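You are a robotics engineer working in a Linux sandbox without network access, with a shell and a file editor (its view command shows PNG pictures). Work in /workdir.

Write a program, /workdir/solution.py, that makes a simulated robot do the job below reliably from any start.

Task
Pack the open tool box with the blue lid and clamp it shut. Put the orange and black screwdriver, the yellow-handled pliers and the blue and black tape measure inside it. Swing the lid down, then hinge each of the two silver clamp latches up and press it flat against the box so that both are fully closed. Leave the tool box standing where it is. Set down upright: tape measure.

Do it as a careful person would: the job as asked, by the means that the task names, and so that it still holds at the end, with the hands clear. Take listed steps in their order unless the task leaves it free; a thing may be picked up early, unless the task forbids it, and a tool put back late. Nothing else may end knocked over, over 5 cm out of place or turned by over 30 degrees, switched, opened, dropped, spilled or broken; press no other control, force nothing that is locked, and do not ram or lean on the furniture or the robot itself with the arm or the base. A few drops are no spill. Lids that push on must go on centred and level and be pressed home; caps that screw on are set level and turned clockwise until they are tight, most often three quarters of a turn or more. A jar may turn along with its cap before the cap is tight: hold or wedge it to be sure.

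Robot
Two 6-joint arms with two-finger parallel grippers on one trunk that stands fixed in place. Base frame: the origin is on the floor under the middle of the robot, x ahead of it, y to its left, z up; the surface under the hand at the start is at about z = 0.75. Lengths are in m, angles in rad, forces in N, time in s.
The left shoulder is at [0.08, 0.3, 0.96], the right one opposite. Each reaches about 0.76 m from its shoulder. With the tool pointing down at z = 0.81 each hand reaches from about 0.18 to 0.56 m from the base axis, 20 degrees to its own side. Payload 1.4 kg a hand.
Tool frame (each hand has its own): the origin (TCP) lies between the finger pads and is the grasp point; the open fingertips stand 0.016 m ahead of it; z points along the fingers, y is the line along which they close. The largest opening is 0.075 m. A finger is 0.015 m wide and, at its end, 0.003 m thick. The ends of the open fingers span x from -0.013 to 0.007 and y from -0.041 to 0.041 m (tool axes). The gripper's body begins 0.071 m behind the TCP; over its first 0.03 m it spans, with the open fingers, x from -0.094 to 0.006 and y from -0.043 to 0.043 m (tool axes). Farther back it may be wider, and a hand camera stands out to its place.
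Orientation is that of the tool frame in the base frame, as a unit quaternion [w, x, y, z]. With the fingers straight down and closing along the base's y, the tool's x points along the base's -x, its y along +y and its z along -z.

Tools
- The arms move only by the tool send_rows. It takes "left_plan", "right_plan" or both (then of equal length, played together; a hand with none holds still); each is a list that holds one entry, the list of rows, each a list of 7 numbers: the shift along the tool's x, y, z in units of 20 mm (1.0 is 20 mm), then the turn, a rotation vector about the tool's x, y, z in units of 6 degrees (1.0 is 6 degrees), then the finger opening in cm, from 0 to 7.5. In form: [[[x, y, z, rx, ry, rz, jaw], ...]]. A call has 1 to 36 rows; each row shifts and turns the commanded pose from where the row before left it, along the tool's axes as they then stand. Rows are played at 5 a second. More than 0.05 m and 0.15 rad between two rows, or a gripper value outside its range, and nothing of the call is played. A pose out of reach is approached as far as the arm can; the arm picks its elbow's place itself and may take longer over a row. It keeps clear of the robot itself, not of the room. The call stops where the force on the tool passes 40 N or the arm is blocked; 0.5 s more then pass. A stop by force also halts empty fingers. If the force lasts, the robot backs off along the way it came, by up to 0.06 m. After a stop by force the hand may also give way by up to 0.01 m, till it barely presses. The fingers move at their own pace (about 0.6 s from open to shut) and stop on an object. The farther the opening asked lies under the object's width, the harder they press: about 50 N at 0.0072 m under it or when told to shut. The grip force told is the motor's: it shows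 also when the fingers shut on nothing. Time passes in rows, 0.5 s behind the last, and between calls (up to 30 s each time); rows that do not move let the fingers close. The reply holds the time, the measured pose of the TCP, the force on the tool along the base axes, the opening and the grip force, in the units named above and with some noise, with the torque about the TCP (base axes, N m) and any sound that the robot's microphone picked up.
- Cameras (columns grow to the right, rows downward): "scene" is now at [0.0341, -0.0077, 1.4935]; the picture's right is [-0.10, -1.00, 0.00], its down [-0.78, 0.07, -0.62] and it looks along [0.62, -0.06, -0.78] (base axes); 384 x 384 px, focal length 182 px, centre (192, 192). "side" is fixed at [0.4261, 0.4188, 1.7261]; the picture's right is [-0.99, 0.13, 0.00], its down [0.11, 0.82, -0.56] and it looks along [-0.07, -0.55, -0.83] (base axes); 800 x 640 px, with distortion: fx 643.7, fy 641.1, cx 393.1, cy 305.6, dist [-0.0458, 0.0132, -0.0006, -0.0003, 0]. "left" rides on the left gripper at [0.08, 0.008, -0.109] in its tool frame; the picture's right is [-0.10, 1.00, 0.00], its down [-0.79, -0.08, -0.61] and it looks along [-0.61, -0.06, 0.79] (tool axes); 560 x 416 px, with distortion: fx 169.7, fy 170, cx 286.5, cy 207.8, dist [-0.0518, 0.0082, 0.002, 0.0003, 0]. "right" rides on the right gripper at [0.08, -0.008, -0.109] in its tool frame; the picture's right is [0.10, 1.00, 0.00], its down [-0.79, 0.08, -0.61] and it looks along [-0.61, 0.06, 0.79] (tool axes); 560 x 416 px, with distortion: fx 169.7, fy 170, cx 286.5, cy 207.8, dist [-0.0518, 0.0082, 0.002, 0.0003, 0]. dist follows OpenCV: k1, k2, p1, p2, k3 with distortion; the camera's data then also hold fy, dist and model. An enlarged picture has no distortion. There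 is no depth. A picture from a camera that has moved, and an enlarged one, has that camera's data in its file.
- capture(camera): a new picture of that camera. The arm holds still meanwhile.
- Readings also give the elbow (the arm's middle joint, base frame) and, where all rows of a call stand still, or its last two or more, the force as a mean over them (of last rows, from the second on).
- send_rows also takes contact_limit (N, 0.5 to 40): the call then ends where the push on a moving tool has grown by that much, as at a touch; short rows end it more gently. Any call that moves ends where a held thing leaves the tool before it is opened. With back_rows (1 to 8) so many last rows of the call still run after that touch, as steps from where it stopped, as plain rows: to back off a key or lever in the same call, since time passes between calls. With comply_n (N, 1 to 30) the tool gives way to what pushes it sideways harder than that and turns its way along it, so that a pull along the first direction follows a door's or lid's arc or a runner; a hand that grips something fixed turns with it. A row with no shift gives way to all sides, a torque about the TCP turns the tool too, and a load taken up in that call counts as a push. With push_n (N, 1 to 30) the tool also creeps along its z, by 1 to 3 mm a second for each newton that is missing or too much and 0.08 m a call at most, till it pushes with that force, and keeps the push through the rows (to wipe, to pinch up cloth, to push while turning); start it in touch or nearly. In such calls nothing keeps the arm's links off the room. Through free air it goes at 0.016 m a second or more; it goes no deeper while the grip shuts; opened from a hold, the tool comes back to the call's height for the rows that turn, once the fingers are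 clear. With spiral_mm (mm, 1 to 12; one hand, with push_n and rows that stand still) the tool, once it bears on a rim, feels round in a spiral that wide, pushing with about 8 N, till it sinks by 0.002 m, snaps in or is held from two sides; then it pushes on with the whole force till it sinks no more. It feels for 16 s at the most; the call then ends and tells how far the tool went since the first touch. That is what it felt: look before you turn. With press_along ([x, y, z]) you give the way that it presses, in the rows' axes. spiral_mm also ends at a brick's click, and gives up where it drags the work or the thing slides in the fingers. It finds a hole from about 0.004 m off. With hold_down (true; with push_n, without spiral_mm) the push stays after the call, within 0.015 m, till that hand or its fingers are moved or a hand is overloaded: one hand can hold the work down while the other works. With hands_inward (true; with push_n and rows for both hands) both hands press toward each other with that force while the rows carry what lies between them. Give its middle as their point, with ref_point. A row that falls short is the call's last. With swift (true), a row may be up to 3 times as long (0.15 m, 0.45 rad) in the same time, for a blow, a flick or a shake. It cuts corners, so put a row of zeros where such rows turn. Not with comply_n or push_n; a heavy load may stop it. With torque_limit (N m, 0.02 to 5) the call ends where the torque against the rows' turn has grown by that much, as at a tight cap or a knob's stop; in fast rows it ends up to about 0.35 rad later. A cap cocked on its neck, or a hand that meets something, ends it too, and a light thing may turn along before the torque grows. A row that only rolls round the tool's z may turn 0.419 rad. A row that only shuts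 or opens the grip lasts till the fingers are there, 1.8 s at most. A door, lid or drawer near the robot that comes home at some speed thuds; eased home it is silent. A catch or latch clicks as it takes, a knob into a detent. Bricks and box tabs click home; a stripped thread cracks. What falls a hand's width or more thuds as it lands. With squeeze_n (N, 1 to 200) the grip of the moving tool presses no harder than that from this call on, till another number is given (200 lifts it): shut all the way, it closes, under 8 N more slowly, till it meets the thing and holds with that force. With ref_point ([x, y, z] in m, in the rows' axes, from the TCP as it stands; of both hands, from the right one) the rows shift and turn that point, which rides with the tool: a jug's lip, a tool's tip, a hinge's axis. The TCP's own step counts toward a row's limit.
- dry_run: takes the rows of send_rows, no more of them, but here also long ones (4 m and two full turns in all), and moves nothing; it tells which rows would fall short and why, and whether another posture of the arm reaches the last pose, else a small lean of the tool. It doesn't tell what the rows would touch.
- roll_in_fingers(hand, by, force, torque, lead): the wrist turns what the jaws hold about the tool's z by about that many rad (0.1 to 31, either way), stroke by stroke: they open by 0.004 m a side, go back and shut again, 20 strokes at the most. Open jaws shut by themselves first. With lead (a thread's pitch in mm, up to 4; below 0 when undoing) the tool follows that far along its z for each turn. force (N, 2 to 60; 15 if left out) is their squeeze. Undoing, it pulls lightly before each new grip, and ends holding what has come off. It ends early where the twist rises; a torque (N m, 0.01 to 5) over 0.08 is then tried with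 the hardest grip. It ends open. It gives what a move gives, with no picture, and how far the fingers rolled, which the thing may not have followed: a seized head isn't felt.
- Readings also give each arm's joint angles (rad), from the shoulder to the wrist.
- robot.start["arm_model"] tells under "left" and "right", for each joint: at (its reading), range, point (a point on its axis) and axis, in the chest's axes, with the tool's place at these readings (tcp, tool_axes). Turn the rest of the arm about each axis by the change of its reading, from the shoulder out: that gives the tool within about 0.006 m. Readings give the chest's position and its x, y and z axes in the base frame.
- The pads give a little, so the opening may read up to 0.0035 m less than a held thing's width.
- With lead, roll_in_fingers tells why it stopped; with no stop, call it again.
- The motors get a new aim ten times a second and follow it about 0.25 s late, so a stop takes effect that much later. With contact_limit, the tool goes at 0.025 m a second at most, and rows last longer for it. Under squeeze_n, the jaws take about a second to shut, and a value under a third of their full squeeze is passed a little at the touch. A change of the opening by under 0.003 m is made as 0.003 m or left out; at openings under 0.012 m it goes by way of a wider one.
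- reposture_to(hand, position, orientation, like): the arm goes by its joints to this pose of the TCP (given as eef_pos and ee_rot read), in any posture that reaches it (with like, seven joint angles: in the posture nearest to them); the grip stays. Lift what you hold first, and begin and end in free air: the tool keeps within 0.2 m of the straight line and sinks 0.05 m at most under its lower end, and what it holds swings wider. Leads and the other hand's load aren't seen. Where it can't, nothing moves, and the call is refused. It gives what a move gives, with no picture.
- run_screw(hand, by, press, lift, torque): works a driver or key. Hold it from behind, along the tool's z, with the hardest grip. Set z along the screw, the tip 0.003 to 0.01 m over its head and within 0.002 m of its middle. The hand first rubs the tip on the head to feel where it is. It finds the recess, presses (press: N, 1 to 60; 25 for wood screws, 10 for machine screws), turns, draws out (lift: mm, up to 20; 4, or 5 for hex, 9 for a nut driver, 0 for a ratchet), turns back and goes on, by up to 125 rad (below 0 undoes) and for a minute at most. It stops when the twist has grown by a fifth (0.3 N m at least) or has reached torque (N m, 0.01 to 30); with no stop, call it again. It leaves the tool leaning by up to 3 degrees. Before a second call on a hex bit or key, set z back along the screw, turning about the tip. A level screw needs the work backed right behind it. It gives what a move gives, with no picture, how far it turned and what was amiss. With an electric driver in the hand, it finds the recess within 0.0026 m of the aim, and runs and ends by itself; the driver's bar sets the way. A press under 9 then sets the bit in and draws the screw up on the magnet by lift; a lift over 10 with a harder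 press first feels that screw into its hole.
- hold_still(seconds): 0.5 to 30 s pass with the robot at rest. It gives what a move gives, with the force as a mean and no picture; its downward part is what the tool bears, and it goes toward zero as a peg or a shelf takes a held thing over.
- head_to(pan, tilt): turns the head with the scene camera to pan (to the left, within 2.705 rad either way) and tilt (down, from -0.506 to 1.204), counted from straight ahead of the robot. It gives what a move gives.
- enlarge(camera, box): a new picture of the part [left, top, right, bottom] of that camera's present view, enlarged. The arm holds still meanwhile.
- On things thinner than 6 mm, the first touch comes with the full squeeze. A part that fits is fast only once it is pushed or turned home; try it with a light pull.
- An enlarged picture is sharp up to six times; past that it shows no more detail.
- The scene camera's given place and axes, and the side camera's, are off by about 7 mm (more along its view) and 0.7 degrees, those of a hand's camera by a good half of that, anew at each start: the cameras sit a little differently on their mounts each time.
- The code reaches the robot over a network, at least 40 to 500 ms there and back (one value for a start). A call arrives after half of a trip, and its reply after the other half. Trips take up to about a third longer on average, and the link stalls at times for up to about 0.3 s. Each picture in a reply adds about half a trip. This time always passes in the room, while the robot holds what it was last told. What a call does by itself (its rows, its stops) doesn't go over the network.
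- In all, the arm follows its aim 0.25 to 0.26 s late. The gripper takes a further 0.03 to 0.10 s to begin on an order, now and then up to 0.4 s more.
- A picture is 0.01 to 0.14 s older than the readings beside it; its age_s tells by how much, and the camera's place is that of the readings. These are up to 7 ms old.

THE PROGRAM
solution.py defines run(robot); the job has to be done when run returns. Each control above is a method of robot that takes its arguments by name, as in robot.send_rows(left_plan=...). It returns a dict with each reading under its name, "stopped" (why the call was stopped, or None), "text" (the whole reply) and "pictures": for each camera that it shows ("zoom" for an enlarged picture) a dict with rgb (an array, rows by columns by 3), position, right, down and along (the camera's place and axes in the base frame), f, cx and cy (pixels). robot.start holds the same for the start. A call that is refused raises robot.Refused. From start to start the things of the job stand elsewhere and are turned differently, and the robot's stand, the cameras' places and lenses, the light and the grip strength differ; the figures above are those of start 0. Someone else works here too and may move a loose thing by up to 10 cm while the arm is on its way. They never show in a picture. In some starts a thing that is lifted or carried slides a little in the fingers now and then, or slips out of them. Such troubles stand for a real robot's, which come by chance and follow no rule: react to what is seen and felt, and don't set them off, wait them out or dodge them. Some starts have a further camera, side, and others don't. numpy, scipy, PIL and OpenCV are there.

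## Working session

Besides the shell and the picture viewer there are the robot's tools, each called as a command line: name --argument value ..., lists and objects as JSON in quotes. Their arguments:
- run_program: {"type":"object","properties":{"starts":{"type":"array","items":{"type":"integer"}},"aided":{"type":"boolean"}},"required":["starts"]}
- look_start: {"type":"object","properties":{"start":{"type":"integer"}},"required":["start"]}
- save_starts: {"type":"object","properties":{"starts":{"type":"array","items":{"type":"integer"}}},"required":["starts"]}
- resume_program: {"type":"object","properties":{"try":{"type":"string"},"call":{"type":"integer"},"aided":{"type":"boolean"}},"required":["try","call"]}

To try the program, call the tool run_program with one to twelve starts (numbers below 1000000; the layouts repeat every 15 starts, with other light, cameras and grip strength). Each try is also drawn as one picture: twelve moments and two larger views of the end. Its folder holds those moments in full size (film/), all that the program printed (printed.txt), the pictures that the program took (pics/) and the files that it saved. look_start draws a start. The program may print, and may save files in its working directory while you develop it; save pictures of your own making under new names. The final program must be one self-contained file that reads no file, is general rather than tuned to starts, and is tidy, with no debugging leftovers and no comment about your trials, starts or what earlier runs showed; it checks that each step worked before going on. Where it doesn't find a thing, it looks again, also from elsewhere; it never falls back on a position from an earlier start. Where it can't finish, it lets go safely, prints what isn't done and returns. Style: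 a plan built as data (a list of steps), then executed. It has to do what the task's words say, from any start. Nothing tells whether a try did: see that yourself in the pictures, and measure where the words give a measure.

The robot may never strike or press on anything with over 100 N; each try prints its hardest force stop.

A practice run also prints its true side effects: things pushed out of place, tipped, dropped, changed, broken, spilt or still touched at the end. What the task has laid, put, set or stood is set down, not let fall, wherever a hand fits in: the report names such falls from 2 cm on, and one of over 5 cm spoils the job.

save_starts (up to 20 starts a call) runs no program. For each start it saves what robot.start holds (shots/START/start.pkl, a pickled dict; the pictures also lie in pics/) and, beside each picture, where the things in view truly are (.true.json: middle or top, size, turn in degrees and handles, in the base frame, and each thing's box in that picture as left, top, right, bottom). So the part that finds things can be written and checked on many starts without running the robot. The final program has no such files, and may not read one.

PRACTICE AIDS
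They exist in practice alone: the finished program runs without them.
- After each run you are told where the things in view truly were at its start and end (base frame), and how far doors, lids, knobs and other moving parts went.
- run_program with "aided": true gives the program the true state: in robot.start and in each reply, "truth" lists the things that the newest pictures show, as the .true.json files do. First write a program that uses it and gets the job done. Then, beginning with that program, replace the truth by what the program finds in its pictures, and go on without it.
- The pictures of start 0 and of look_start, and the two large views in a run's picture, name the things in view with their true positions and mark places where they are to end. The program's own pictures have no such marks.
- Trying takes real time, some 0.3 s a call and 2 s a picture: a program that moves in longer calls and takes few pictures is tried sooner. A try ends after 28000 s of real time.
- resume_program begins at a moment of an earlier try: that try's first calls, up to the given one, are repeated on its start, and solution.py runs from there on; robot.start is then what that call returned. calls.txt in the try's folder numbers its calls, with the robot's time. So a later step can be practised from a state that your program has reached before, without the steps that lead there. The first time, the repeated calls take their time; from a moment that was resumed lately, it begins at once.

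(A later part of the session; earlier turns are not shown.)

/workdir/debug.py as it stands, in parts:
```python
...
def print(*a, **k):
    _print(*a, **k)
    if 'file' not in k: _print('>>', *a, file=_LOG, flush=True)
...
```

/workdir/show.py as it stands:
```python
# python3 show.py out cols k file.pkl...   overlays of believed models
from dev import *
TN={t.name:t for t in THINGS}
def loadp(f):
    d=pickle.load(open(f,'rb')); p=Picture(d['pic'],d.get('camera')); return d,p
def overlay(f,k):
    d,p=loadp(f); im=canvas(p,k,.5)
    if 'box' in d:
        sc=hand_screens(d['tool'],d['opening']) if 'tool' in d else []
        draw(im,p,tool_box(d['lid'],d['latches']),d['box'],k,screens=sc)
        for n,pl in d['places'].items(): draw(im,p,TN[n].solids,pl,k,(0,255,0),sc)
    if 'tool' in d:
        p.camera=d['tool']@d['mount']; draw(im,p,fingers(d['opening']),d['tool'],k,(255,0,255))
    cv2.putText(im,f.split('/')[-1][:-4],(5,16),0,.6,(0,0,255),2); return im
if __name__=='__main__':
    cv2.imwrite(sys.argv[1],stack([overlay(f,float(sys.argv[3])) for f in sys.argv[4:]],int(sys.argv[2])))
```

run_program --starts '[1]' --aided true

```text
start 1: the program ran to its end; ended at 567 s after 319 calls; force stops 0; side effects: none; picture: runs/018_start1/film.png
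truly, at the start (base frame, m): cross screwdriver middle [0.283, -0.071, 0.765], turned -135.0 degrees; tool box top [0.587, -0.092, 0.754], turned -45.0 degrees; pliers middle [0.56, 0.217, 0.758], turned -135.0 degrees; tape measure middle [0.424, 0.071, 0.783], turned -135.0 degrees; tool box lid middle [0.706, 0.028, 0.965], turned to 105.0 degrees (shut 0.0, open 105.0); left tool box latch middle [0.412, -0.108, 0.832], turned to 90.0 degrees (shut 0.0, open 90.0); right tool box latch middle [0.571, -0.267, 0.832], turned to 90.0 degrees (shut 0.0, open 90.0); test lamp switch middle [0.464, -0.479, 0.779], turned to 7.0 degrees (shut -7.0, open 7.0); violet test lamp middle [0.495, -0.475, 0.792], turned 97.0 degrees; tool box middle [0.584, -0.095, 0.811], turned -45.0 degrees; tracker power switch middle [0.386, -0.598, 0.8], turned to -7.0 degrees (shut -7.0, open 7.0); violet test lamp cord middle [0.216, -0.544, 0.756]; log key middle [0.35, -0.633, 0.798], slid to -0.0 (shut 0.0, open 0.005); calibration key middle [0.315, -0.668, 0.798], slid to -0.0 (shut 0.0, open 0.005); record key middle [0.279, -0.704, 0.798], slid to -0.0 (shut 0.0, open 0.005)
truly, at the end (base frame, m): cross screwdriver middle [0.586, -0.047, 0.769], turned 147.0 degrees; tool box top [0.593, -0.096, 0.754], turned -45.0 degrees; pliers middle [0.64, -0.176, 0.762], turned -40.0 degrees; tape measure middle [0.515, -0.07, 0.787], turned -134.0 degrees; tool box lid middle [0.591, -0.098, 0.915], turned to -0.0 degrees (shut 0.0, open 105.0); left tool box latch middle [0.433, -0.098, 0.871], turned to 0.0 degrees (shut 0.0, open 90.0); right tool box latch middle [0.592, -0.256, 0.871], turned to 0.0 degrees (shut 0.0, open 90.0); test lamp switch middle [0.464, -0.479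, 0.779], turned to 7.0 degrees (shut -7.0, open 7.0); violet test lamp middle [0.495, -0.475, 0.792], turned 97.0 degrees; tracker power switch middle [0.386, -0.598, 0.8], turned to -7.0 degrees (shut -7.0, open 7.0); log key middle [0.35, -0.633, 0.798], slid to -0.0 (shut 0.0, open 0.005); violet test lamp cord middle [0.216, -0.544, 0.756]; calibration key middle [0.315, -0.668, 0.798], slid to -0.0 (shut 0.0, open 0.005); record key middle [0.279, -0.704, 0.798], slid to -0.0 (shut 0.0, open 0.005); tool box middle [0.59, -0.099, 0.811], turned -45.0 degrees; blue marker box middle [0.598, -0.697, 0.784], turned -147.0 degrees
truly, parts that move: tool box lid turns from 0 (shut) to 105 (open) degrees: 105 at the start, -0 to 105 on the way, -0 at the end; left tool box latch turns from 0 (shut) to 90 (open) degrees: 90 at the start, -0 to 90 on the way, 0 at the end; right tool box latch turns from 0 (shut) to 90 (open) degrees: 90 at the start, -0 to 90 on the way, 0 at the end; test lamp switch turns from -7 (shut) to 7 (open) degrees: 7 at the start, 7 to 7 on the way, 7 at the end; tracker power switch turns from -7 (shut) to 7 (open) degrees: -7 at the start, -7 to -7 on the way, -7 at the end; log key slides from 0 (shut) to 5 (open) mm: -0 at the start, -0 to -0 on the way, -0 at the end; calibration key slides from 0 (shut) to 5 (open) mm: -0 at the start, -0 to -0 on the way, -0 at the end; record key slides from 0 (shut) to 5 (open) mm: -0 at the start, -0 to -0 on the way, -0 at the end
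The tool box is packed and clamped shut.
```

View /workdir/runs/018_start1/film.png

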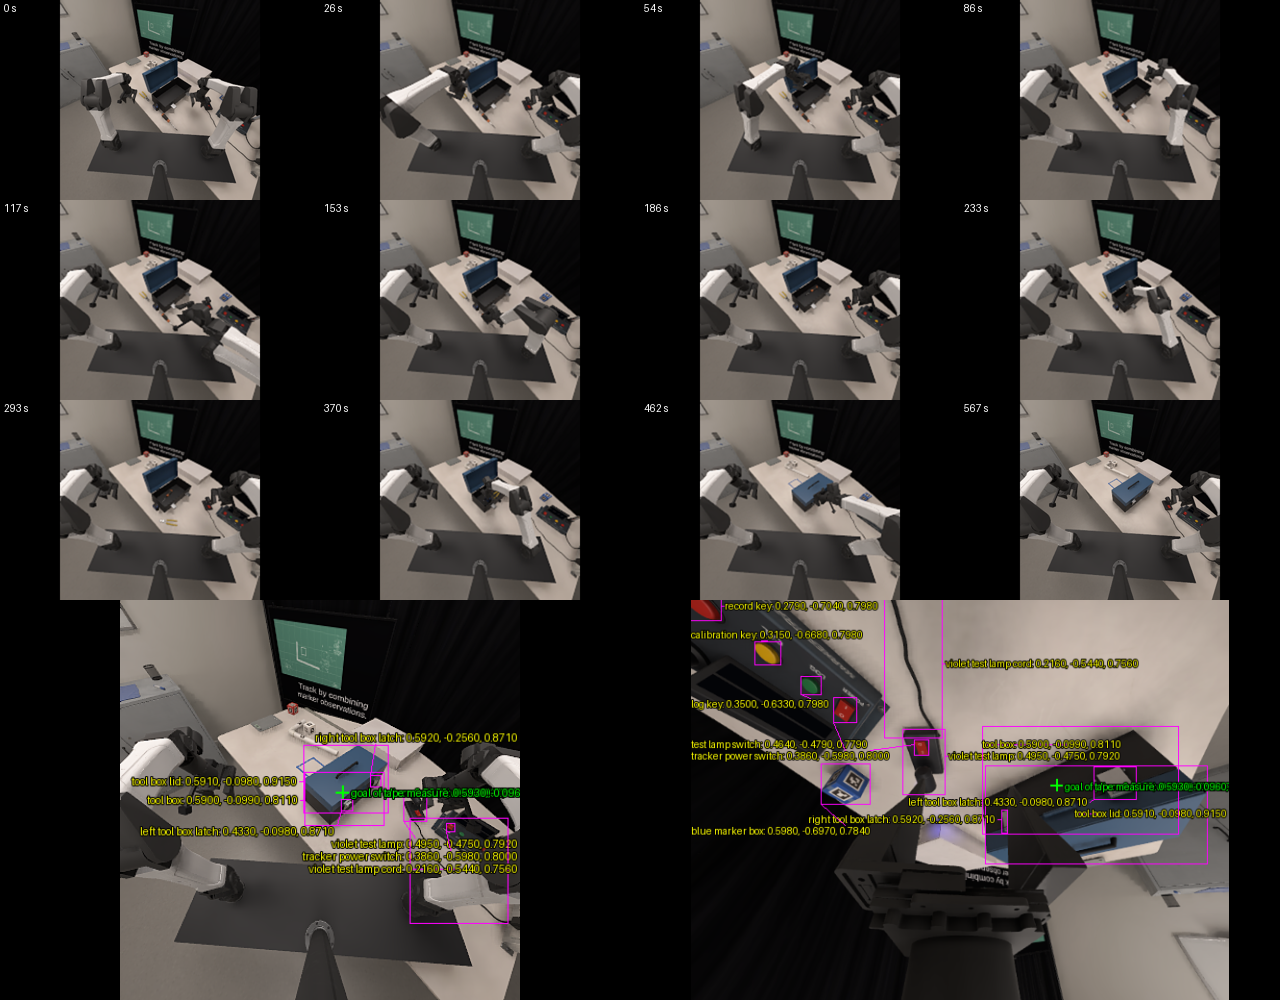

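```bash
cd /workdir; cat runs/018_start1/log.txt | cut -c1-230
```

```text
[0 0s] ===== find the tool box
[2 4s]   grip 0.075 200 -> 0.0751
[4 7s]   grip 0.075 200 -> 0.0751
[7 8s] 001_scene.pkl box [ 0.586 -0.094] -45.6 lid 105 
      TRUE box [ 0.587 -0.092] -45 | 105.0 | 90.0 | 90.0 | cros [-230 -200   15] y-90 t0 | plie [-238  200    8] y-90 t1 | tape [-231    0   33] y-90 t1
[8 8s] 002_scene.pkl box [ 0.586 -0.094] -45.5 lid 105 
      TRUE box [ 0.587 -0.092] -45 | 105.0 | 90.0 | 90.0 | cros [-230 -200   15] y-90 t0 | plie [-238  200    8] y-90 t1 | tape [-231    0   33] y-90 t1
[8 8s]   find screwdriver True sup 0.85 n 79 [-231 -151    0] y-91
[8 8s]   find pliers True sup 0.94 n 77 [-231  194    0] y-89
[8 8s]   find tape measure True sup 0.55 n 92 [-230   -1    0] y-90
[9 8s] 003_scene.pkl box [ 0.586 -0.094] -45.5 lid 105 
      TRUE box [ 0.587 -0.092] -45 | 105.0 | 90.0 | 90.0 | cros [-230 -200   15] y-90 t0 | plie [-238  200    8] y-90 t1 | tape [-231    0   33] y-90 t1
[9 8s]   find screwdriver True sup 0.85 n 79 [-231 -151    0] y-91
[9 8s]   find pliers True sup 0.94 n 78 [-231  194    0] y-89
[9 8s]   find tape measure True sup 0.55 n 92 [-230   -1    0] y-89
[9 8s] ===== calibrate the left arm
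[11 18s] 004_learn.pkl left True sup 0.88 n 136 fing 0.93 n 41 chg mm [-2.1 -4.5 -9.2] deg [-0.6  3.1 -0.4] base [ 5. -0. -0.] off [ 0.3  0.6  0.5  2.1 -0.2  0. ] mnt [1.4 3.5 2. ]
[13 26s] 005_learn.pkl left True sup 0.91 n 90 fing 0.97 n 39 chg mm [ 6.3  3.6 -0.4] deg [ 0.3  0.9 -0.3] base [12. -1. -0.] off [ 0.   0.4  0.6  2.9 -0.5 -0.6] mnt [1.7 3.3 1.8]
[15 32s] 006_learn.pkl left True sup 0.83 n 133 fing 0.91 n 45 chg mm [ 4.4  3.4 -0.7] deg [ 0.3  0.2 -0.1] base [15. -1.  4.] off [-0.   0.2  1.7  2.3 -0.7 -0.7] mnt [1.9 3.  1.5]
[17 38s] 007_learn.pkl left True sup 0.94 n 64 fing 0.91 n 35 chg mm [ 6.3 -0.4 -2.2] deg [0.1 0.1 0.3] base [17. -1. -0.] off [ 0.2 -0.   1.   3.4 -0.4 -0.4] mnt [2.1 3.4 1.8]
[20 48s] 008_learn.pkl left True sup 0.76 n 142 fing 0.98 n 57 chg mm [ 1.1 -1.2  1.5] deg [0.1 0.1 0. ] base [18. -0.  0.] off [ 0.4 -0.1  1.1  3.5 -0.2 -0.2] mnt [2.3 3.6 2. ]
[22 54s] 009_learn.pkl left True sup 0.90 n 91 fing 0.96 n 24 chg mm [ 1.  -0.9  1.6] deg [-0.   0.   0.1] base [17. -2.  0.] off [ 0.1 -0.1  0.8  3.9 -0.4 -0.4] mnt [2.5 3.4 2.1]
[24 62s] 010_learn.pkl left True sup 0.91 n 119 fing 1.00 n 39 chg mm [ 1.4  0.9 -2.9] deg [0.2 0.4 0.3] base [15. -3. -2.] off [-0.4  0.2  0.4  4.1 -0.7 -0.7] mnt [2.5 3.1 1.6]
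[26 71s]   grip 0.075 200 -> 0.0751
[27 71s] 011_scene.pkl box [ 0.586 -0.094] -45.5 lid 105 
      TRUE box [ 0.587 -0.092] -45 | 105.0 | 90.0 | 90.0 | cros [-230 -200   15] y-90 t0 | plie [-238  200    8] y-90 t1 | tape [-231    0   33] y-90 t1
[27 71s]   find screwdriver True sup 0.85 n 79 [-231 -151    0] y-91
[27 71s]   find pliers True sup 0.94 n 77 [-231  195    0] y-89
[27 71s]   find tape measure True sup 0.53 n 92 [-230   -1    0] y-90
[28 71s] 012_scene.pkl box [ 0.586 -0.094] -45.5 lid 105 
      TRUE box [ 0.587 -0.092] -45 | 105.0 | 90.0 | 90.0 | cros [-230 -200   15] y-90 t0 | plie [-238  200    8] y-90 t1 | tape [-231    0   33] y-90 t1
[28 71s]   find screwdriver True sup 0.85 n 79 [-231 -151    0] y-91
[28 71s]   find pliers True sup 0.91 n 78 [-231  195    0] y-89
[28 71s]   find tape measure True sup 0.54 n 92 [-230   -1    0] y-90
[28 71s] ===== calibrate the right arm
[30 81s] 013_learn.pkl right True sup 0.90 n 145 fing 0.90 n 40 chg mm [-6.2 -5.9 -4.4] deg [-1.   0.7  0.5] base [-4. -3. -1.] off [-0.1  0.2  0.3  0.4  0.6 -1.1] mnt [-0.6 -0.7  0.8]
[32 86s] 014_learn.pkl right True sup 0.83 n 109 fing 0.96 n 47 chg mm [4.2 1.8 0.7] deg [-0.7  0.2 -0.1] base [ 2.  5. -2.] off [-0.5  0.3 -0.8  1.8  0.9 -1.7] mnt [-0.5 -0.5  0.8]
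[34 94s] 015_learn.pkl right True sup 0.90 n 99 fing 0.97 n 33 chg mm [-1.7  1.9  0.1] deg [-0.1  0.1  0.9] base [0. 4. 1.] off [-0.4  1.1 -1.3  1.7  0.4 -2. ] mnt [-1.5  0.1 -0.2]
[36 102s] 016_learn.pkl right True sup 0.91 n 109 fing 1.00 n 62 chg mm [-1.  -0.4  0.3] deg [-0.2 -0.1  0.2] base [0. 4. 1.] off [-0.3  1.3 -1.7  2.   0.5 -2.1] mnt [-1.4  0.4  0.1]
[38 108s] 017_learn.pkl right True sup 0.92 n 142 fing 0.98 n 45 chg mm [-1.1 -1.1 -0.8] deg [-0.1 -0.  -0. ] base [0. 4. 3.] off [-0.4  1.  -1.   1.5  0.5 -2.1] mnt [-1.4  0.1  0.3]
[41 118s] 018_learn.pkl right True sup 0.90 n 139 fing 0.95 n 57 chg mm [-0.6 -1.2  0. ] deg [ 0.2 -0.3 -0. ] base [0. 3. 1.] off [-0.1  0.9 -1.   1.4  0.8 -1.8] mnt [-1.2 -0.5  0.7]
[43 126s] 019_learn.pkl right True sup 0.86 n 127 fing 0.98 n 47 chg mm [-4.2  0.2 -0.4] deg [-0.1 -0.2 -0. ] base [0. 4. 5.] off [-0.3  0.6  0.3  0.3  0.8 -1.9] mnt [-1.2 -0.7  0.6]
[45 135s]   grip 0.075 200 -> 0.0751
[46 135s] 020_scene.pkl box [ 0.586 -0.094] -45.5 lid 105 
      TRUE box [ 0.587 -0.092] -45 | 105.0 | 90.0 | 90.0 | cros [-230 -200   15] y-90 t0 | plie [-238  200    8] y-90 t1 | tape [-231    0   33] y-90 t1
[46 135s]   find screwdriver True sup 0.85 n 79 [-231 -151    0] y-91
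[46 135s]   find pliers True sup 0.94 n 77 [-231  194    0] y-89
[46 135s]   find tape measure True sup 0.54 n 92 [-230   -1    0] y-90
[47 135s] 021_scene.pkl box [ 0.586 -0.094] -45.5 lid 105 
      TRUE box [ 0.587 -0.092] -45 | 105.0 | 90.0 | 90.0 | cros [-230 -200   15] y-90 t0 | plie [-238  200    8] y-90 t1 | tape [-231    0   33] y-90 t1
[47 135s]   find screwdriver True sup 0.85 n 79 [-231 -151    0] y-91
[47 135s]   find pliers True sup 0.91 n 78 [-231  194    0] y-89
[47 135s]   find tape measure True sup 0.53 n 92 [-230   -1    0] y-89
[47 135s] ===== put the screwdriver in the box
[47 135s] PLAN screwdriver right rating 1.38 z [-0.64 -0.14 -0.76] y [ 0.18 -0.98  0.03] rest [100  36   4] y177
[49 145s] 022_sight.pkl right sup 0.80 n 94 err [ 1.4 -1.2 -1.4] [-0.1 -0.1 -0. ]
[49 145s]   settle mm [ 0.9 -0.8  2.1] deg [ 0.1 -0.3  0.2] lag [0. 0. 0.]
[51 148s]   settle mm [-0.5  0.2 -0.6] deg [ 0.   0.1 -0. ] lag [-1. -1. -4.]
[52 148s] 023_sight.pkl right sup 0.64 n 67 err [ 0.3 -0.9 -1.6] [-0.1 -0.1 -0.1]
[55 151s]   settle mm [0.5 0.3 0.3] deg [ 0.3  0.  -0.2] lag [ 1. -2. -4.]
[60 155s]   lowered mm [ 1.4 -0.2  0.8] deg [ 0.2 -0.5 -0.5] aim-read [ -1.  -2. -14.]
[61 157s]   grip 0 200 -> 0.0323
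[64 167s] 024_sight.pkl right sup 0.00 n 0 err [0. 0. 0.] [0. 0. 0.]
[65 168s]   settle mm [ 3.2 -0.3  0.5] deg [-0.1 -0.4 -0.5] lag [ 7. -1.  2.]
[67 169s]   settle mm [-1.  -1.  -7.6] deg [0.  0.5 0.2] lag [4. 0. 6.]
[68 169s] 025_sight.pkl right sup 0.00 n 0 err [0. 0. 0.] [0. 0. 0.]
[69 170s]   settle mm [ 0.7 -0.5  2.8] deg [ 0.1 -0.1  0.1] lag [7. 1. 6.]
[75 176s]   lowered mm [3.4 1.6 4.6] deg [ 0.  -1.2  0.1] aim-read [ -3.  -2. -15.]
[76 178s]   grip 0.049 200 -> 0.0493
[79 187s]   grip 0.075 200 -> 0.0751
[80 187s] 026_scene.pkl box [ 0.586 -0.094] -45.5 lid 105 
      TRUE box [ 0.587 -0.092] -45 | 105.0 | 90.0 | 90.0 | cros [54 50 19] y178 t0 | plie [-238  200    8] y-90 t1 | tape [-231    0   33] y-90 t1
[80 187s]   find screwdriver True sup 0.57 n 49 [116  50   0] y1
[80 187s]   find pliers True sup 0.94 n 78 [-231  195    0] y-89
[80 187s]   find tape measure True sup 0.53 n 92 [-230   -1    0] y-90
[80 187s] PLAN screwdriver right rating 0.88 z [ 0.64  0.35 -0.69] y [-0.25  0.94  0.24] rest [12 29  4] y14
[82 196s] 027_sight.pkl right sup 0.95 n 57 err [-0.  -0.4  1.8] [-0.2 -0.4 -0. ]
[83 197s]   settle mm [ 3.1 -0.3 -0. ] deg [ 0.4 -0.2  0.1] lag [ 3.  2. -3.]
[86 200s]   settle mm [ -2.5  -0.6 -10.5] deg [-0.2  0.9 -0.1] lag [0. 2. 4.]
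[87 200s] 028_sight.pkl right sup 0.00 n 0 err [0. 0. 0.] [0. 0. 0.]
[91 205s]   settle mm [2.7 0.2 1. ] deg [ 0.4 -0.5  0. ] lag [5. 1. 4.]
[97 211s]   lowered mm [3.9 0.4 4.4] deg [ 0.  -1.3 -0.2] aim-read [ -6.  -2. -16.]
[98 212s]   grip 0 200 -> 0.0309
[101 220s] 029_sight.pkl right sup 0.84 n 44 err [-1.3 -1.3  0.3] [-0.1 -0.2  0. ]
[102 221s]   settle mm [-1.7 -1.7 -2.5] deg [-0.1  1.1 -0.1] lag [3. 4. 4.]
[103 223s]   settle mm [-0.7 -1.   1.8] deg [-0.2  0.5 -0.2] lag [3. 4. 4.]
[104 223s] 030_sight.pkl right sup 0.00 n 0 err [0. 0. 0.] [0. 0. 0.]
[104 223s]   settle mm [ 0.2  0.6 11.2] deg [-0.1  0.6 -0. ] lag [3. 4. 4.]
[110 228s]   lowered mm [ 3.7  2.7 -1.6] deg [ 0.7 -1.3 -0.2] aim-read [ -2.   1. -10.]
[111 231s]   grip 0.049 200 -> 0.0490
[114 240s]   grip 0.075 200 -> 0.0748
[115 240s] 031_scene.pkl box [ 0.586 -0.094] -45.5 lid 105 
      TRUE box [ 0.587 -0.092] -45 | 105.0 | 90.0 | 90.0 | cros [-40  30  19] y-168 t22 | plie [-238  200    8] y-90 t1 | tape [-231    0   33] y-90 t1
[115 240s]   find screwdriver True sup 0.68 n 44 [13 40  0] y-168
[115 240s]   find pliers True sup 0.94 n 77 [-231  195    0] y-89
[115 240s]   find tape measure True sup 0.52 n 92 [-230   -1    0] y-89
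[115 240s] ===== put the pliers in the box
[115 240s] PLAN pliers left rating 0.61 z [ 0.02  0.07 -1.  ] y [-0.05 -1.   -0.07] rest [-242 -188    0] y128
[117 250s] 032_sight.pkl left sup 0.97 n 37 err [ 1.1  1.3 -0. ] [ 0.2 -0.1  0. ]
[118 251s]   settle mm [-0.4  0.5  2. ] deg [-0.  -0.   0.1] lag [-2. -2. -4.]
[119 253s]   settle mm [ 0.5 -0.5  0.2] deg [ 0.  -0.2 -0.2] lag [-2. -2. -4.]
[120 253s] 033_sight.pkl left sup 0.97 n 38 err [-0.7  1.6 -1.7] [ 0. -0. -0.]
[124 257s]   settle mm [ 0.5 -0.  -6.9] deg [ 0.  -0.4 -0.1] lag [ 2. -0. -4.]
[130 262s]   lowered mm [ 2.   0.5 -3.2] deg [ 0.1 -0.3 -0.2] aim-read [ -3.  -0. -16.]
[131 264s]   grip 0 200 -> 0.0479
[134 273s] 034_sight.pkl left sup 0.56 n 41 err [-0.4  2.1 -0.3] [ 0.2 -0.2 -0.1]
[135 274s]   settle mm [-0.3 -2.6 -1.7] deg [-0.2  0.   0.2] lag [ 0. -6.  0.]
[136 275s]   settle mm [-1.4 -1.4 -2.2] deg [-0.3  0.3  0.2] lag [ 0. -6.  0.]
[137 275s] 035_sight.pkl left sup 0.34 n 44 err [0. 0. 0.] [0. 0. 0.]
[139 277s]   settle mm [-0.5  0.9 -1. ] deg [ 0.4 -0.1  0.1] lag [-0. -1.  0.]
[144 281s]   lowered mm [-0.7 -0.1  0.8] deg [-0.   0.1  0.2] aim-read [  1.  -0. -11.]
[145 283s]   grip 0.065 200 -> 0.0649
[148 293s]   grip 0.075 200 -> 0.0751
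[149 293s] 036_scene.pkl box [ 0.586 -0.094] -45.5 lid 105 
      TRUE box [ 0.587 -0.092] -45 | 105.0 | 90.0 | 90.0 | cros [-40  30  19] y-168 t22 | plie [-233 -186    8] y130 t1 | tape [-231    0   33] y-90 t1
[149 293s]   find pliers True sup 0.99 n 104 [-239 -191    0] y129
[149 293s]   find tape measure True sup 0.55 n 92 [-230   -1    0] y-90
[149 293s] PLAN pliers right rating 0.66 z [ 0.66 -0.   -0.75] y [-0.02  1.   -0.02] rest [ 90 -20   4] y5
[151 304s] 037_sight.pkl right sup 0.88 n 42 err [-0.6 -0.5 -2.1] [-0.  -0.2 -0.1]
[151 304s]   settle mm [ 0.5 -2.2 -1. ] deg [ 0.4 -0.2 -0.2] lag [0. 0. 0.]
[151 304s]   settle mm [ 0.5 -2.2 -1. ] deg [ 0.4 -0.2 -0.2] lag [0. 0. 0.]
[152 304s] 038_sight.pkl right sup 0.88 n 43 err [-0.6 -0.5 -2.1] [-0.  -0.2 -0.1]
[155 308s]   settle mm [0.3 0.5 0.7] deg [-0.1 -0.1 -0. ] lag [-1. -2.  0.]
[160 312s]   lowered mm [0.2 0.5 1.1] deg [ 1.1  0.9 -0.1] aim-read [  0.  -1. -11.]
[161 314s]   grip 0 200 -> 0.0490
[164 322s] 039_sight.pkl right sup 0.85 n 59 err [0.5 0.4 1.4] [-0.1 -0.2 -0. ]
[164 322s]   settle mm [-3.5 -1.1 -1.4] deg [-0.4  1.3  0.3] lag [ 1. -1.  0.]
[167 326s]   settle mm [-0.5  0.9 -3.2] deg [0.1 0.3 0.3] lag [8. 1. 9.]
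[168 326s] 040_sight.pkl right sup 0.00 n 0 err [0. 0. 0.] [0. 0. 0.]
[168 326s]   settle mm [-0.6  0.8  5.4] deg [0.2 0.4 0.4] lag [8. 1. 9.]
[173 331s]   lowered mm [ 1.2 -1.1  0.7] deg [ 0.  -0.4  0.1] aim-read [ 5.  2. -2.]
[174 332s]   grip 0.065 200 -> 0.0649
[177 342s]   grip 0.075 200 -> 0.0751
[178 342s] 041_scene.pkl box [ 0.586 -0.094] -45.5 lid 105 
      TRUE box [ 0.587 -0.092] -45 | 105.0 | 90.0 | 90.0 | cros [-40  30  19] y-168 t22 | plie [ 89 -24  12] y5 t1 | tape [-231    0   33] y-90 t1
[178 342s]   find pliers True sup 1.00 n 80 [ 96 -14   0] y5
[178 342s]   find tape measure True sup 0.54 n 92 [-230   -1    0] y-90
[178 342s] ===== put the tape measure in the box
[178 342s] PLAN tape measure right rating 0.99 z [-0.26  0.33 -0.91] y [-0.   -0.94 -0.34] rest [-73 -39   4] y-90
[180 350s] 042_sight.pkl right sup 0.86 n 76 err [ 0.1  0.6 -1.2] [-0.1 -0.   0.1]
[180 350s]   settle mm [-0.8  0.4  1.9] deg [ 0.5 -0.2 -0.3] lag [0. 0. 0.]
[182 353s]   settle mm [0.6 0.5 0.4] deg [ 0.   0.1 -0.2] lag [-1. -0. -4.]
[183 353s] 043_sight.pkl right sup 0.82 n 67 err [ 0.3  0.5 -0.4] [-0.2 -0.   0.1]
[187 357s]   settle mm [ 1.1 -0.5 -0.3] deg [-0.2  0.  -0.3] lag [1. 0. 9.]
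[190 361s]   settle mm [ 0.5 -0.3 -0.9] deg [-0.3  0.1 -0. ] lag [-1. -0. -5.]
[191 363s]   grip 0 200 -> 0.0320
[194 370s] 044_sight.pkl right sup 0.86 n 118 err [ 0.5 -0.5 -0.1] [-0.1 -0.1  0.2]
[195 371s]   settle mm [ 1.7  0.6 -2.3] deg [-0.4  0.3  0. ] lag [7. 6. 7.]
[196 372s]   settle mm [ 0.9  0.6 -1.6] deg [-0.1  0.  -0.3] lag [7. 6. 7.]
[197 372s] 045_sight.pkl right sup 0.84 n 122 err [ 1.  -0.8 -0.1] [-0.2 -0.1  0.2]
[197 372s]   settle mm [ 1.  -0.4  8.6] deg [-0.2 -0.  -0.3] lag [7. 6. 7.]
[203 377s]   lowered mm [ 1.1  0.3 -3.7] deg [ 0.1 -0.1 -0.2] aim-read [ 2.  4. -5.]
[204 379s]   grip 0.051000000000000004 200 -> 0.0507
[207 388s]   grip 0.075 200 -> 0.0748
[208 388s] 046_scene.pkl box [ 0.586 -0.094] -45.5 lid 105 
      TRUE box [ 0.587 -0.092] -45 | 105.0 | 90.0 | 90.0 | cros [-40  30  19] y-168 t22 | plie [ 89 -24  12] y5 t1 | tape [-74 -37  37] y-90 t1
[208 388s]   find tape measure True sup 0.50 n 78 [-73 -29   0] y-82
[208 388s] ===== swing the lid down
[208 388s] SWEEP left rating 1.48 z [ 0.92  0.01 -0.4 ] [ 0.84  0.31 -0.44] x [-0.39  0.92 -0.09]
[210 394s] 047_sight.pkl left sup 0.99 n 92 err [ 4.2 -2.6  2.1] [-0.1  0.  -0. ]
[212 396s]   settle mm [-1.5  2.7 -7.1] deg [0.  0.7 0.4] lag [ 0. -1.  2.]
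[213 397s]   settle mm [ 0.6 -0.7 -0.2] deg [ 0.1 -0.3 -0.1] lag [ 2. -4.  8.]
[214 397s] 048_sight.pkl left sup 1.00 n 94 err [ 4.1 -2.4  1.8] [-0.1  0.  -0. ]
[215 398s]   settle mm [ 0.5 -0.2  0.7] deg [ 0.1 -0.2 -0. ] lag [-0. -3.  9.]
[218 402s]   settle mm [ 1.7 -0.1  1.6] deg [-0.  -0.4  0.2] lag [ 1. -2. -4.]
[220 406s]   settle mm [ 0.8 -1.1 -2.7] deg [ 0.1  0.1 -0.1] lag [-4. -7. -1.]
[223 411s]   settle mm [-3.8  1.6 -8. ] deg [ 1.2  1.1 -0.4] lag [14. -2. 23.]
[226 416s]   settle mm [-0.1 -0.  -0.6] deg [ 0.1 -0.4 -0.2] lag [5. 1. 9.]
[229 420s]   settle mm [0.6 4.  0.4] deg [ 0.5 -0.4  0.9] lag [  5. -10.   8.]
[230 423s] TEXT left joints allow a turn about the tool's z of: [0.873, -3.316] / heard: thud
[233 433s]   grip 0.075 200 -> 0.0751
[234 433s] 049_scene.pkl box [ 0.592 -0.099] -45.2 lid 0 
      TRUE box [ 0.593 -0.097] -45 | -0.0 | 90.0 | 90.0 | cros [-40  30  19] y-168 t22 | plie [ 89 -24  12] y5 t1 | tape [-75 -36  37] y-89 t1
[234 433s] ===== hinge the left latch up
[234 433s] SWEEP right rating 1.71 z [-0.    0.64 -0.76] [-0.    0.71 -0.71] x [ 0.   -0.71 -0.71]
[236 438s] 050_sight.pkl right sup 0.77 n 133 err [ 0.7 -1.7 -1. ] [-0.1 -0.1 -0. ]
[237 440s]   settle mm [ 0.1  2.  -0. ] deg [-0.1 -0.  -0.1] lag [-1.  3. -1.]
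[239 442s]   settle mm [ 0.3  0.9 -0.8] deg [-0.   0.3 -0.2] lag [-2.  1. -2.]
[240 442s] 051_sight.pkl right sup 0.69 n 132 err [ 1.4 -1.3 -1.8] [-0.1 -0.1 -0. ]
[244 446s]   settle mm [-1.2 -0.8 -1.1] deg [-0.2  0.2  0. ] lag [-1.  1.  4.]
[246 448s]   settle mm [-0.4 -1.1  0.5] deg [ 0.  -0.3 -0.5] lag [2. 4. 2.]
[247 452s]   grip 0 6 -> 0.0401
[249 455s]   settle mm [ 1.3  0.2 -0.2] deg [-0.2 -0.3  0. ] lag [ 1.  4. 10.]
[252 458s]   settle mm [-1.3 -0.8 -1.4] deg [-0.3  0.5 -0.2] lag [ 5.  7. 16.]
[253 459s]   settle mm [-1.9 -1.6  1.1] deg [-0.1  0.5 -0.1] lag [ 5.  7. 16.]
[254 461s]   grip 0.064 200 -> 0.0639
[257 470s]   grip 0.075 200 -> 0.0751
[258 470s] 052_scene.pkl box [ 0.593 -0.099] -45.1 lid 0 
      TRUE box [ 0.593 -0.097] -45 | -0.0 | 19.9 | 90.0 | cros [-40  30  19] y-168 t22 | plie [ 89 -24  12] y5 t1 | tape [-75 -36  37] y-89 t1
[258 470s] ===== press the left latch flat
[258 470s] SWEEP right rating 1.84 z [ 0.    0.87 -0.5 ] [ 0.    0.82 -0.57] x [-1. -0.  0.]
[260 475s] 053_sight.pkl right sup 0.76 n 101 err [ 3.1 -0.1 -2.3] [-0.1 -0.2 -0.1]
[261 476s]   settle mm [-0.9  1.3 -2. ] deg [-0.1  0.4  0.1] lag [-3.  3.  0.]
[261 476s]   settle mm [-0.9  1.3 -2. ] deg [-0.1  0.4  0.1] lag [-3.  3.  0.]
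[262 476s] 054_sight.pkl right sup 0.74 n 95 err [ 2.8 -0.4 -2.6] [-0.2 -0.2 -0. ]
[264 478s]   settle mm [ 0.3 -0.2 -0.5] deg [-0.1  0.  -0.2] lag [0. 3. 4.]
[266 481s]   settle mm [-0.5 -0.1  0.3] deg [ 0.1 -0.  -0.2] lag [2. 4. 2.]
[267 483s]   settle mm [-1.   0.8  0.6] deg [ 0.3 -0.1  0.1] lag [2. 4. 2.]
[268 486s]   grip 0 8 -> 0.0609
[269 487s] TEXT right joints allow a turn about the tool's z of: [0.698, -3.491] / heard: click
[269 487s]   grip 0 14 -> 0.0581
[270 489s]   grip 0.075 200 -> 0.0751
[273 498s]   grip 0.075 200 -> 0.0751
[274 498s] 055_scene.pkl box [ 0.592 -0.099] -45.1 lid 0 
      TRUE box [ 0.593 -0.097] -45 | -0.0 | 0.0 | 90.0 | cros [-40  30  19] y-168 t22 | plie [ 89 -24  12] y5 t1 | tape [-75 -36  37] y-89 t1
[274 498s] ===== hinge the right latch up
[274 498s] SWEEP right rating 1.71 z [-0.    0.64 -0.76] [-0.    0.71 -0.71] x [ 0.   -0.71 -0.71]
[276 503s] 056_sight.pkl right sup 0.82 n 113 err [ 1.1 -1.  -0.4] [-0.1 -0.2  0. ]
[277 504s]   settle mm [ 1.3 -0.1  0.3] deg [-0.1 -0.2  0.1] lag [3. 5. 2.]
[278 505s]   settle mm [-1.8  1.   0.1] deg [0.1 0.5 0. ] lag [3. 5. 2.]
[279 505s] 057_sight.pkl right sup 0.79 n 125 err [ 1.6 -1.3 -0.7] [-0.1 -0.2 -0. ]
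[283 509s]   settle mm [ 0.7  0.1 -1.6] deg [-0.2  0.  -0.1] lag [-0.  4.  0.]
[287 513s]   settle mm [1.4 0.2 0.1] deg [-0.  -0.  -0.1] lag [ 1.  4. -1.]
[288 517s]   grip 0 6 -> 0.0401
[290 520s]   settle mm [ 2.  -0.2  0.3] deg [-0.3 -0.2 -0.2] lag [ 0.  5. 13.]
[292 522s]   settle mm [ 0.3 -0.3 -1.5] deg [-0.1  0.5 -0.3] lag [ 2.  7. 19.]
[294 524s]   settle mm [-2.1 -1.8 -0.6] deg [-0.1  0.7 -0.5] lag [ 5. 10. 21.]
[295 526s]   grip 0.064 200 -> 0.0639
[298 534s]   grip 0.075 200 -> 0.0751
[299 534s] 058_scene.pkl box [ 0.592 -0.099] -45.1 lid 0 
      TRUE box [ 0.593 -0.097] -45 | -0.0 | 0.0 | 24.6 | cros [-40  30  19] y-168 t22 | plie [ 89 -24  12] y5 t1 | tape [-75 -37  37] y-89 t1
[299 534s] ===== press the right latch flat
[299 534s] SWEEP right rating 2.57 z [ 0.    0.87 -0.5 ] [ 0.    0.82 -0.57] x [-1. -0.  0.]
[301 539s] 059_sight.pkl right sup 0.75 n 95 err [ 2.1 -1.1  0.1] [-0.1 -0.  -0.1]
[302 540s]   settle mm [ 1.6 -1.1  1.6] deg [-0.3 -0.5 -0.1] lag [ 2.  5. -1.]
[302 540s]   settle mm [ 1.6 -1.1  1.6] deg [-0.3 -0.5 -0.1] lag [ 2.  5. -1.]
[303 540s] 060_sight.pkl right sup 0.74 n 96 err [ 2.2 -0.5 -0.1] [-0.1 -0.  -0.1]
[304 541s]   settle mm [ 0.6  0.  -0.6] deg [-0.1 -0.1  0. ] lag [ 0.  5. -3.]
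[307 546s]   settle mm [ 1.9 -0.   0.7] deg [-0.1 -0.3 -0.1] lag [ 4.  2. -0.]
[310 549s]   settle mm [ 1.8 -0.4 -0.2] deg [-0.1  0.  -0.2] lag [ 0.  5. -1.]
[311 551s]   grip 0 8 -> 0.0626
[312 553s]   grip 0 14 -> 0.0626
[313 555s]   grip 0 20 -> 0.0615
[314 556s] TEXT right joints allow a turn about the tool's z of: [1.047, -2.967] / heard: click
[314 556s]   grip 0 26 -> 0.0592
[315 558s]   grip 0.075 200 -> 0.0751
[318 567s]   grip 0.075 200 -> 0.0751
[319 567s] 061_scene.pkl box [ 0.592 -0.099] -45.1 lid 0 
      TRUE box [ 0.593 -0.097] -45 | -0.0 | 0.0 | 0.0 | cros [-40  30  19] y-168 t22 | plie [ 89 -24  12] y5 t1 | tape [-75 -36  37] y-89 t1
>> The tool box is packed and clamped shut.
[319 567s] END box [ 0.593 -0.097] -45 | -0.0 | 0.0 | 0.0 | cros [-40  30  19] y-168 t22 | plie [ 89 -24  12] y5 t1 | tape [-75 -36  37] y-89 t1
```

```bash
cd /workdir; R=runs/018_start1; python3 show.py v/a.png 3 0.9 $R/024_sight.pkl $R/025_sight.pkl $R/034_sight.pkl $R/040_sight.pkl $R/044_sight.pkl $R/046_scene.pkl; python3 -c "
import cv2; print(cv2.imread('v/a.png').shape)"
```

```text
(748, 1512, 3)
```

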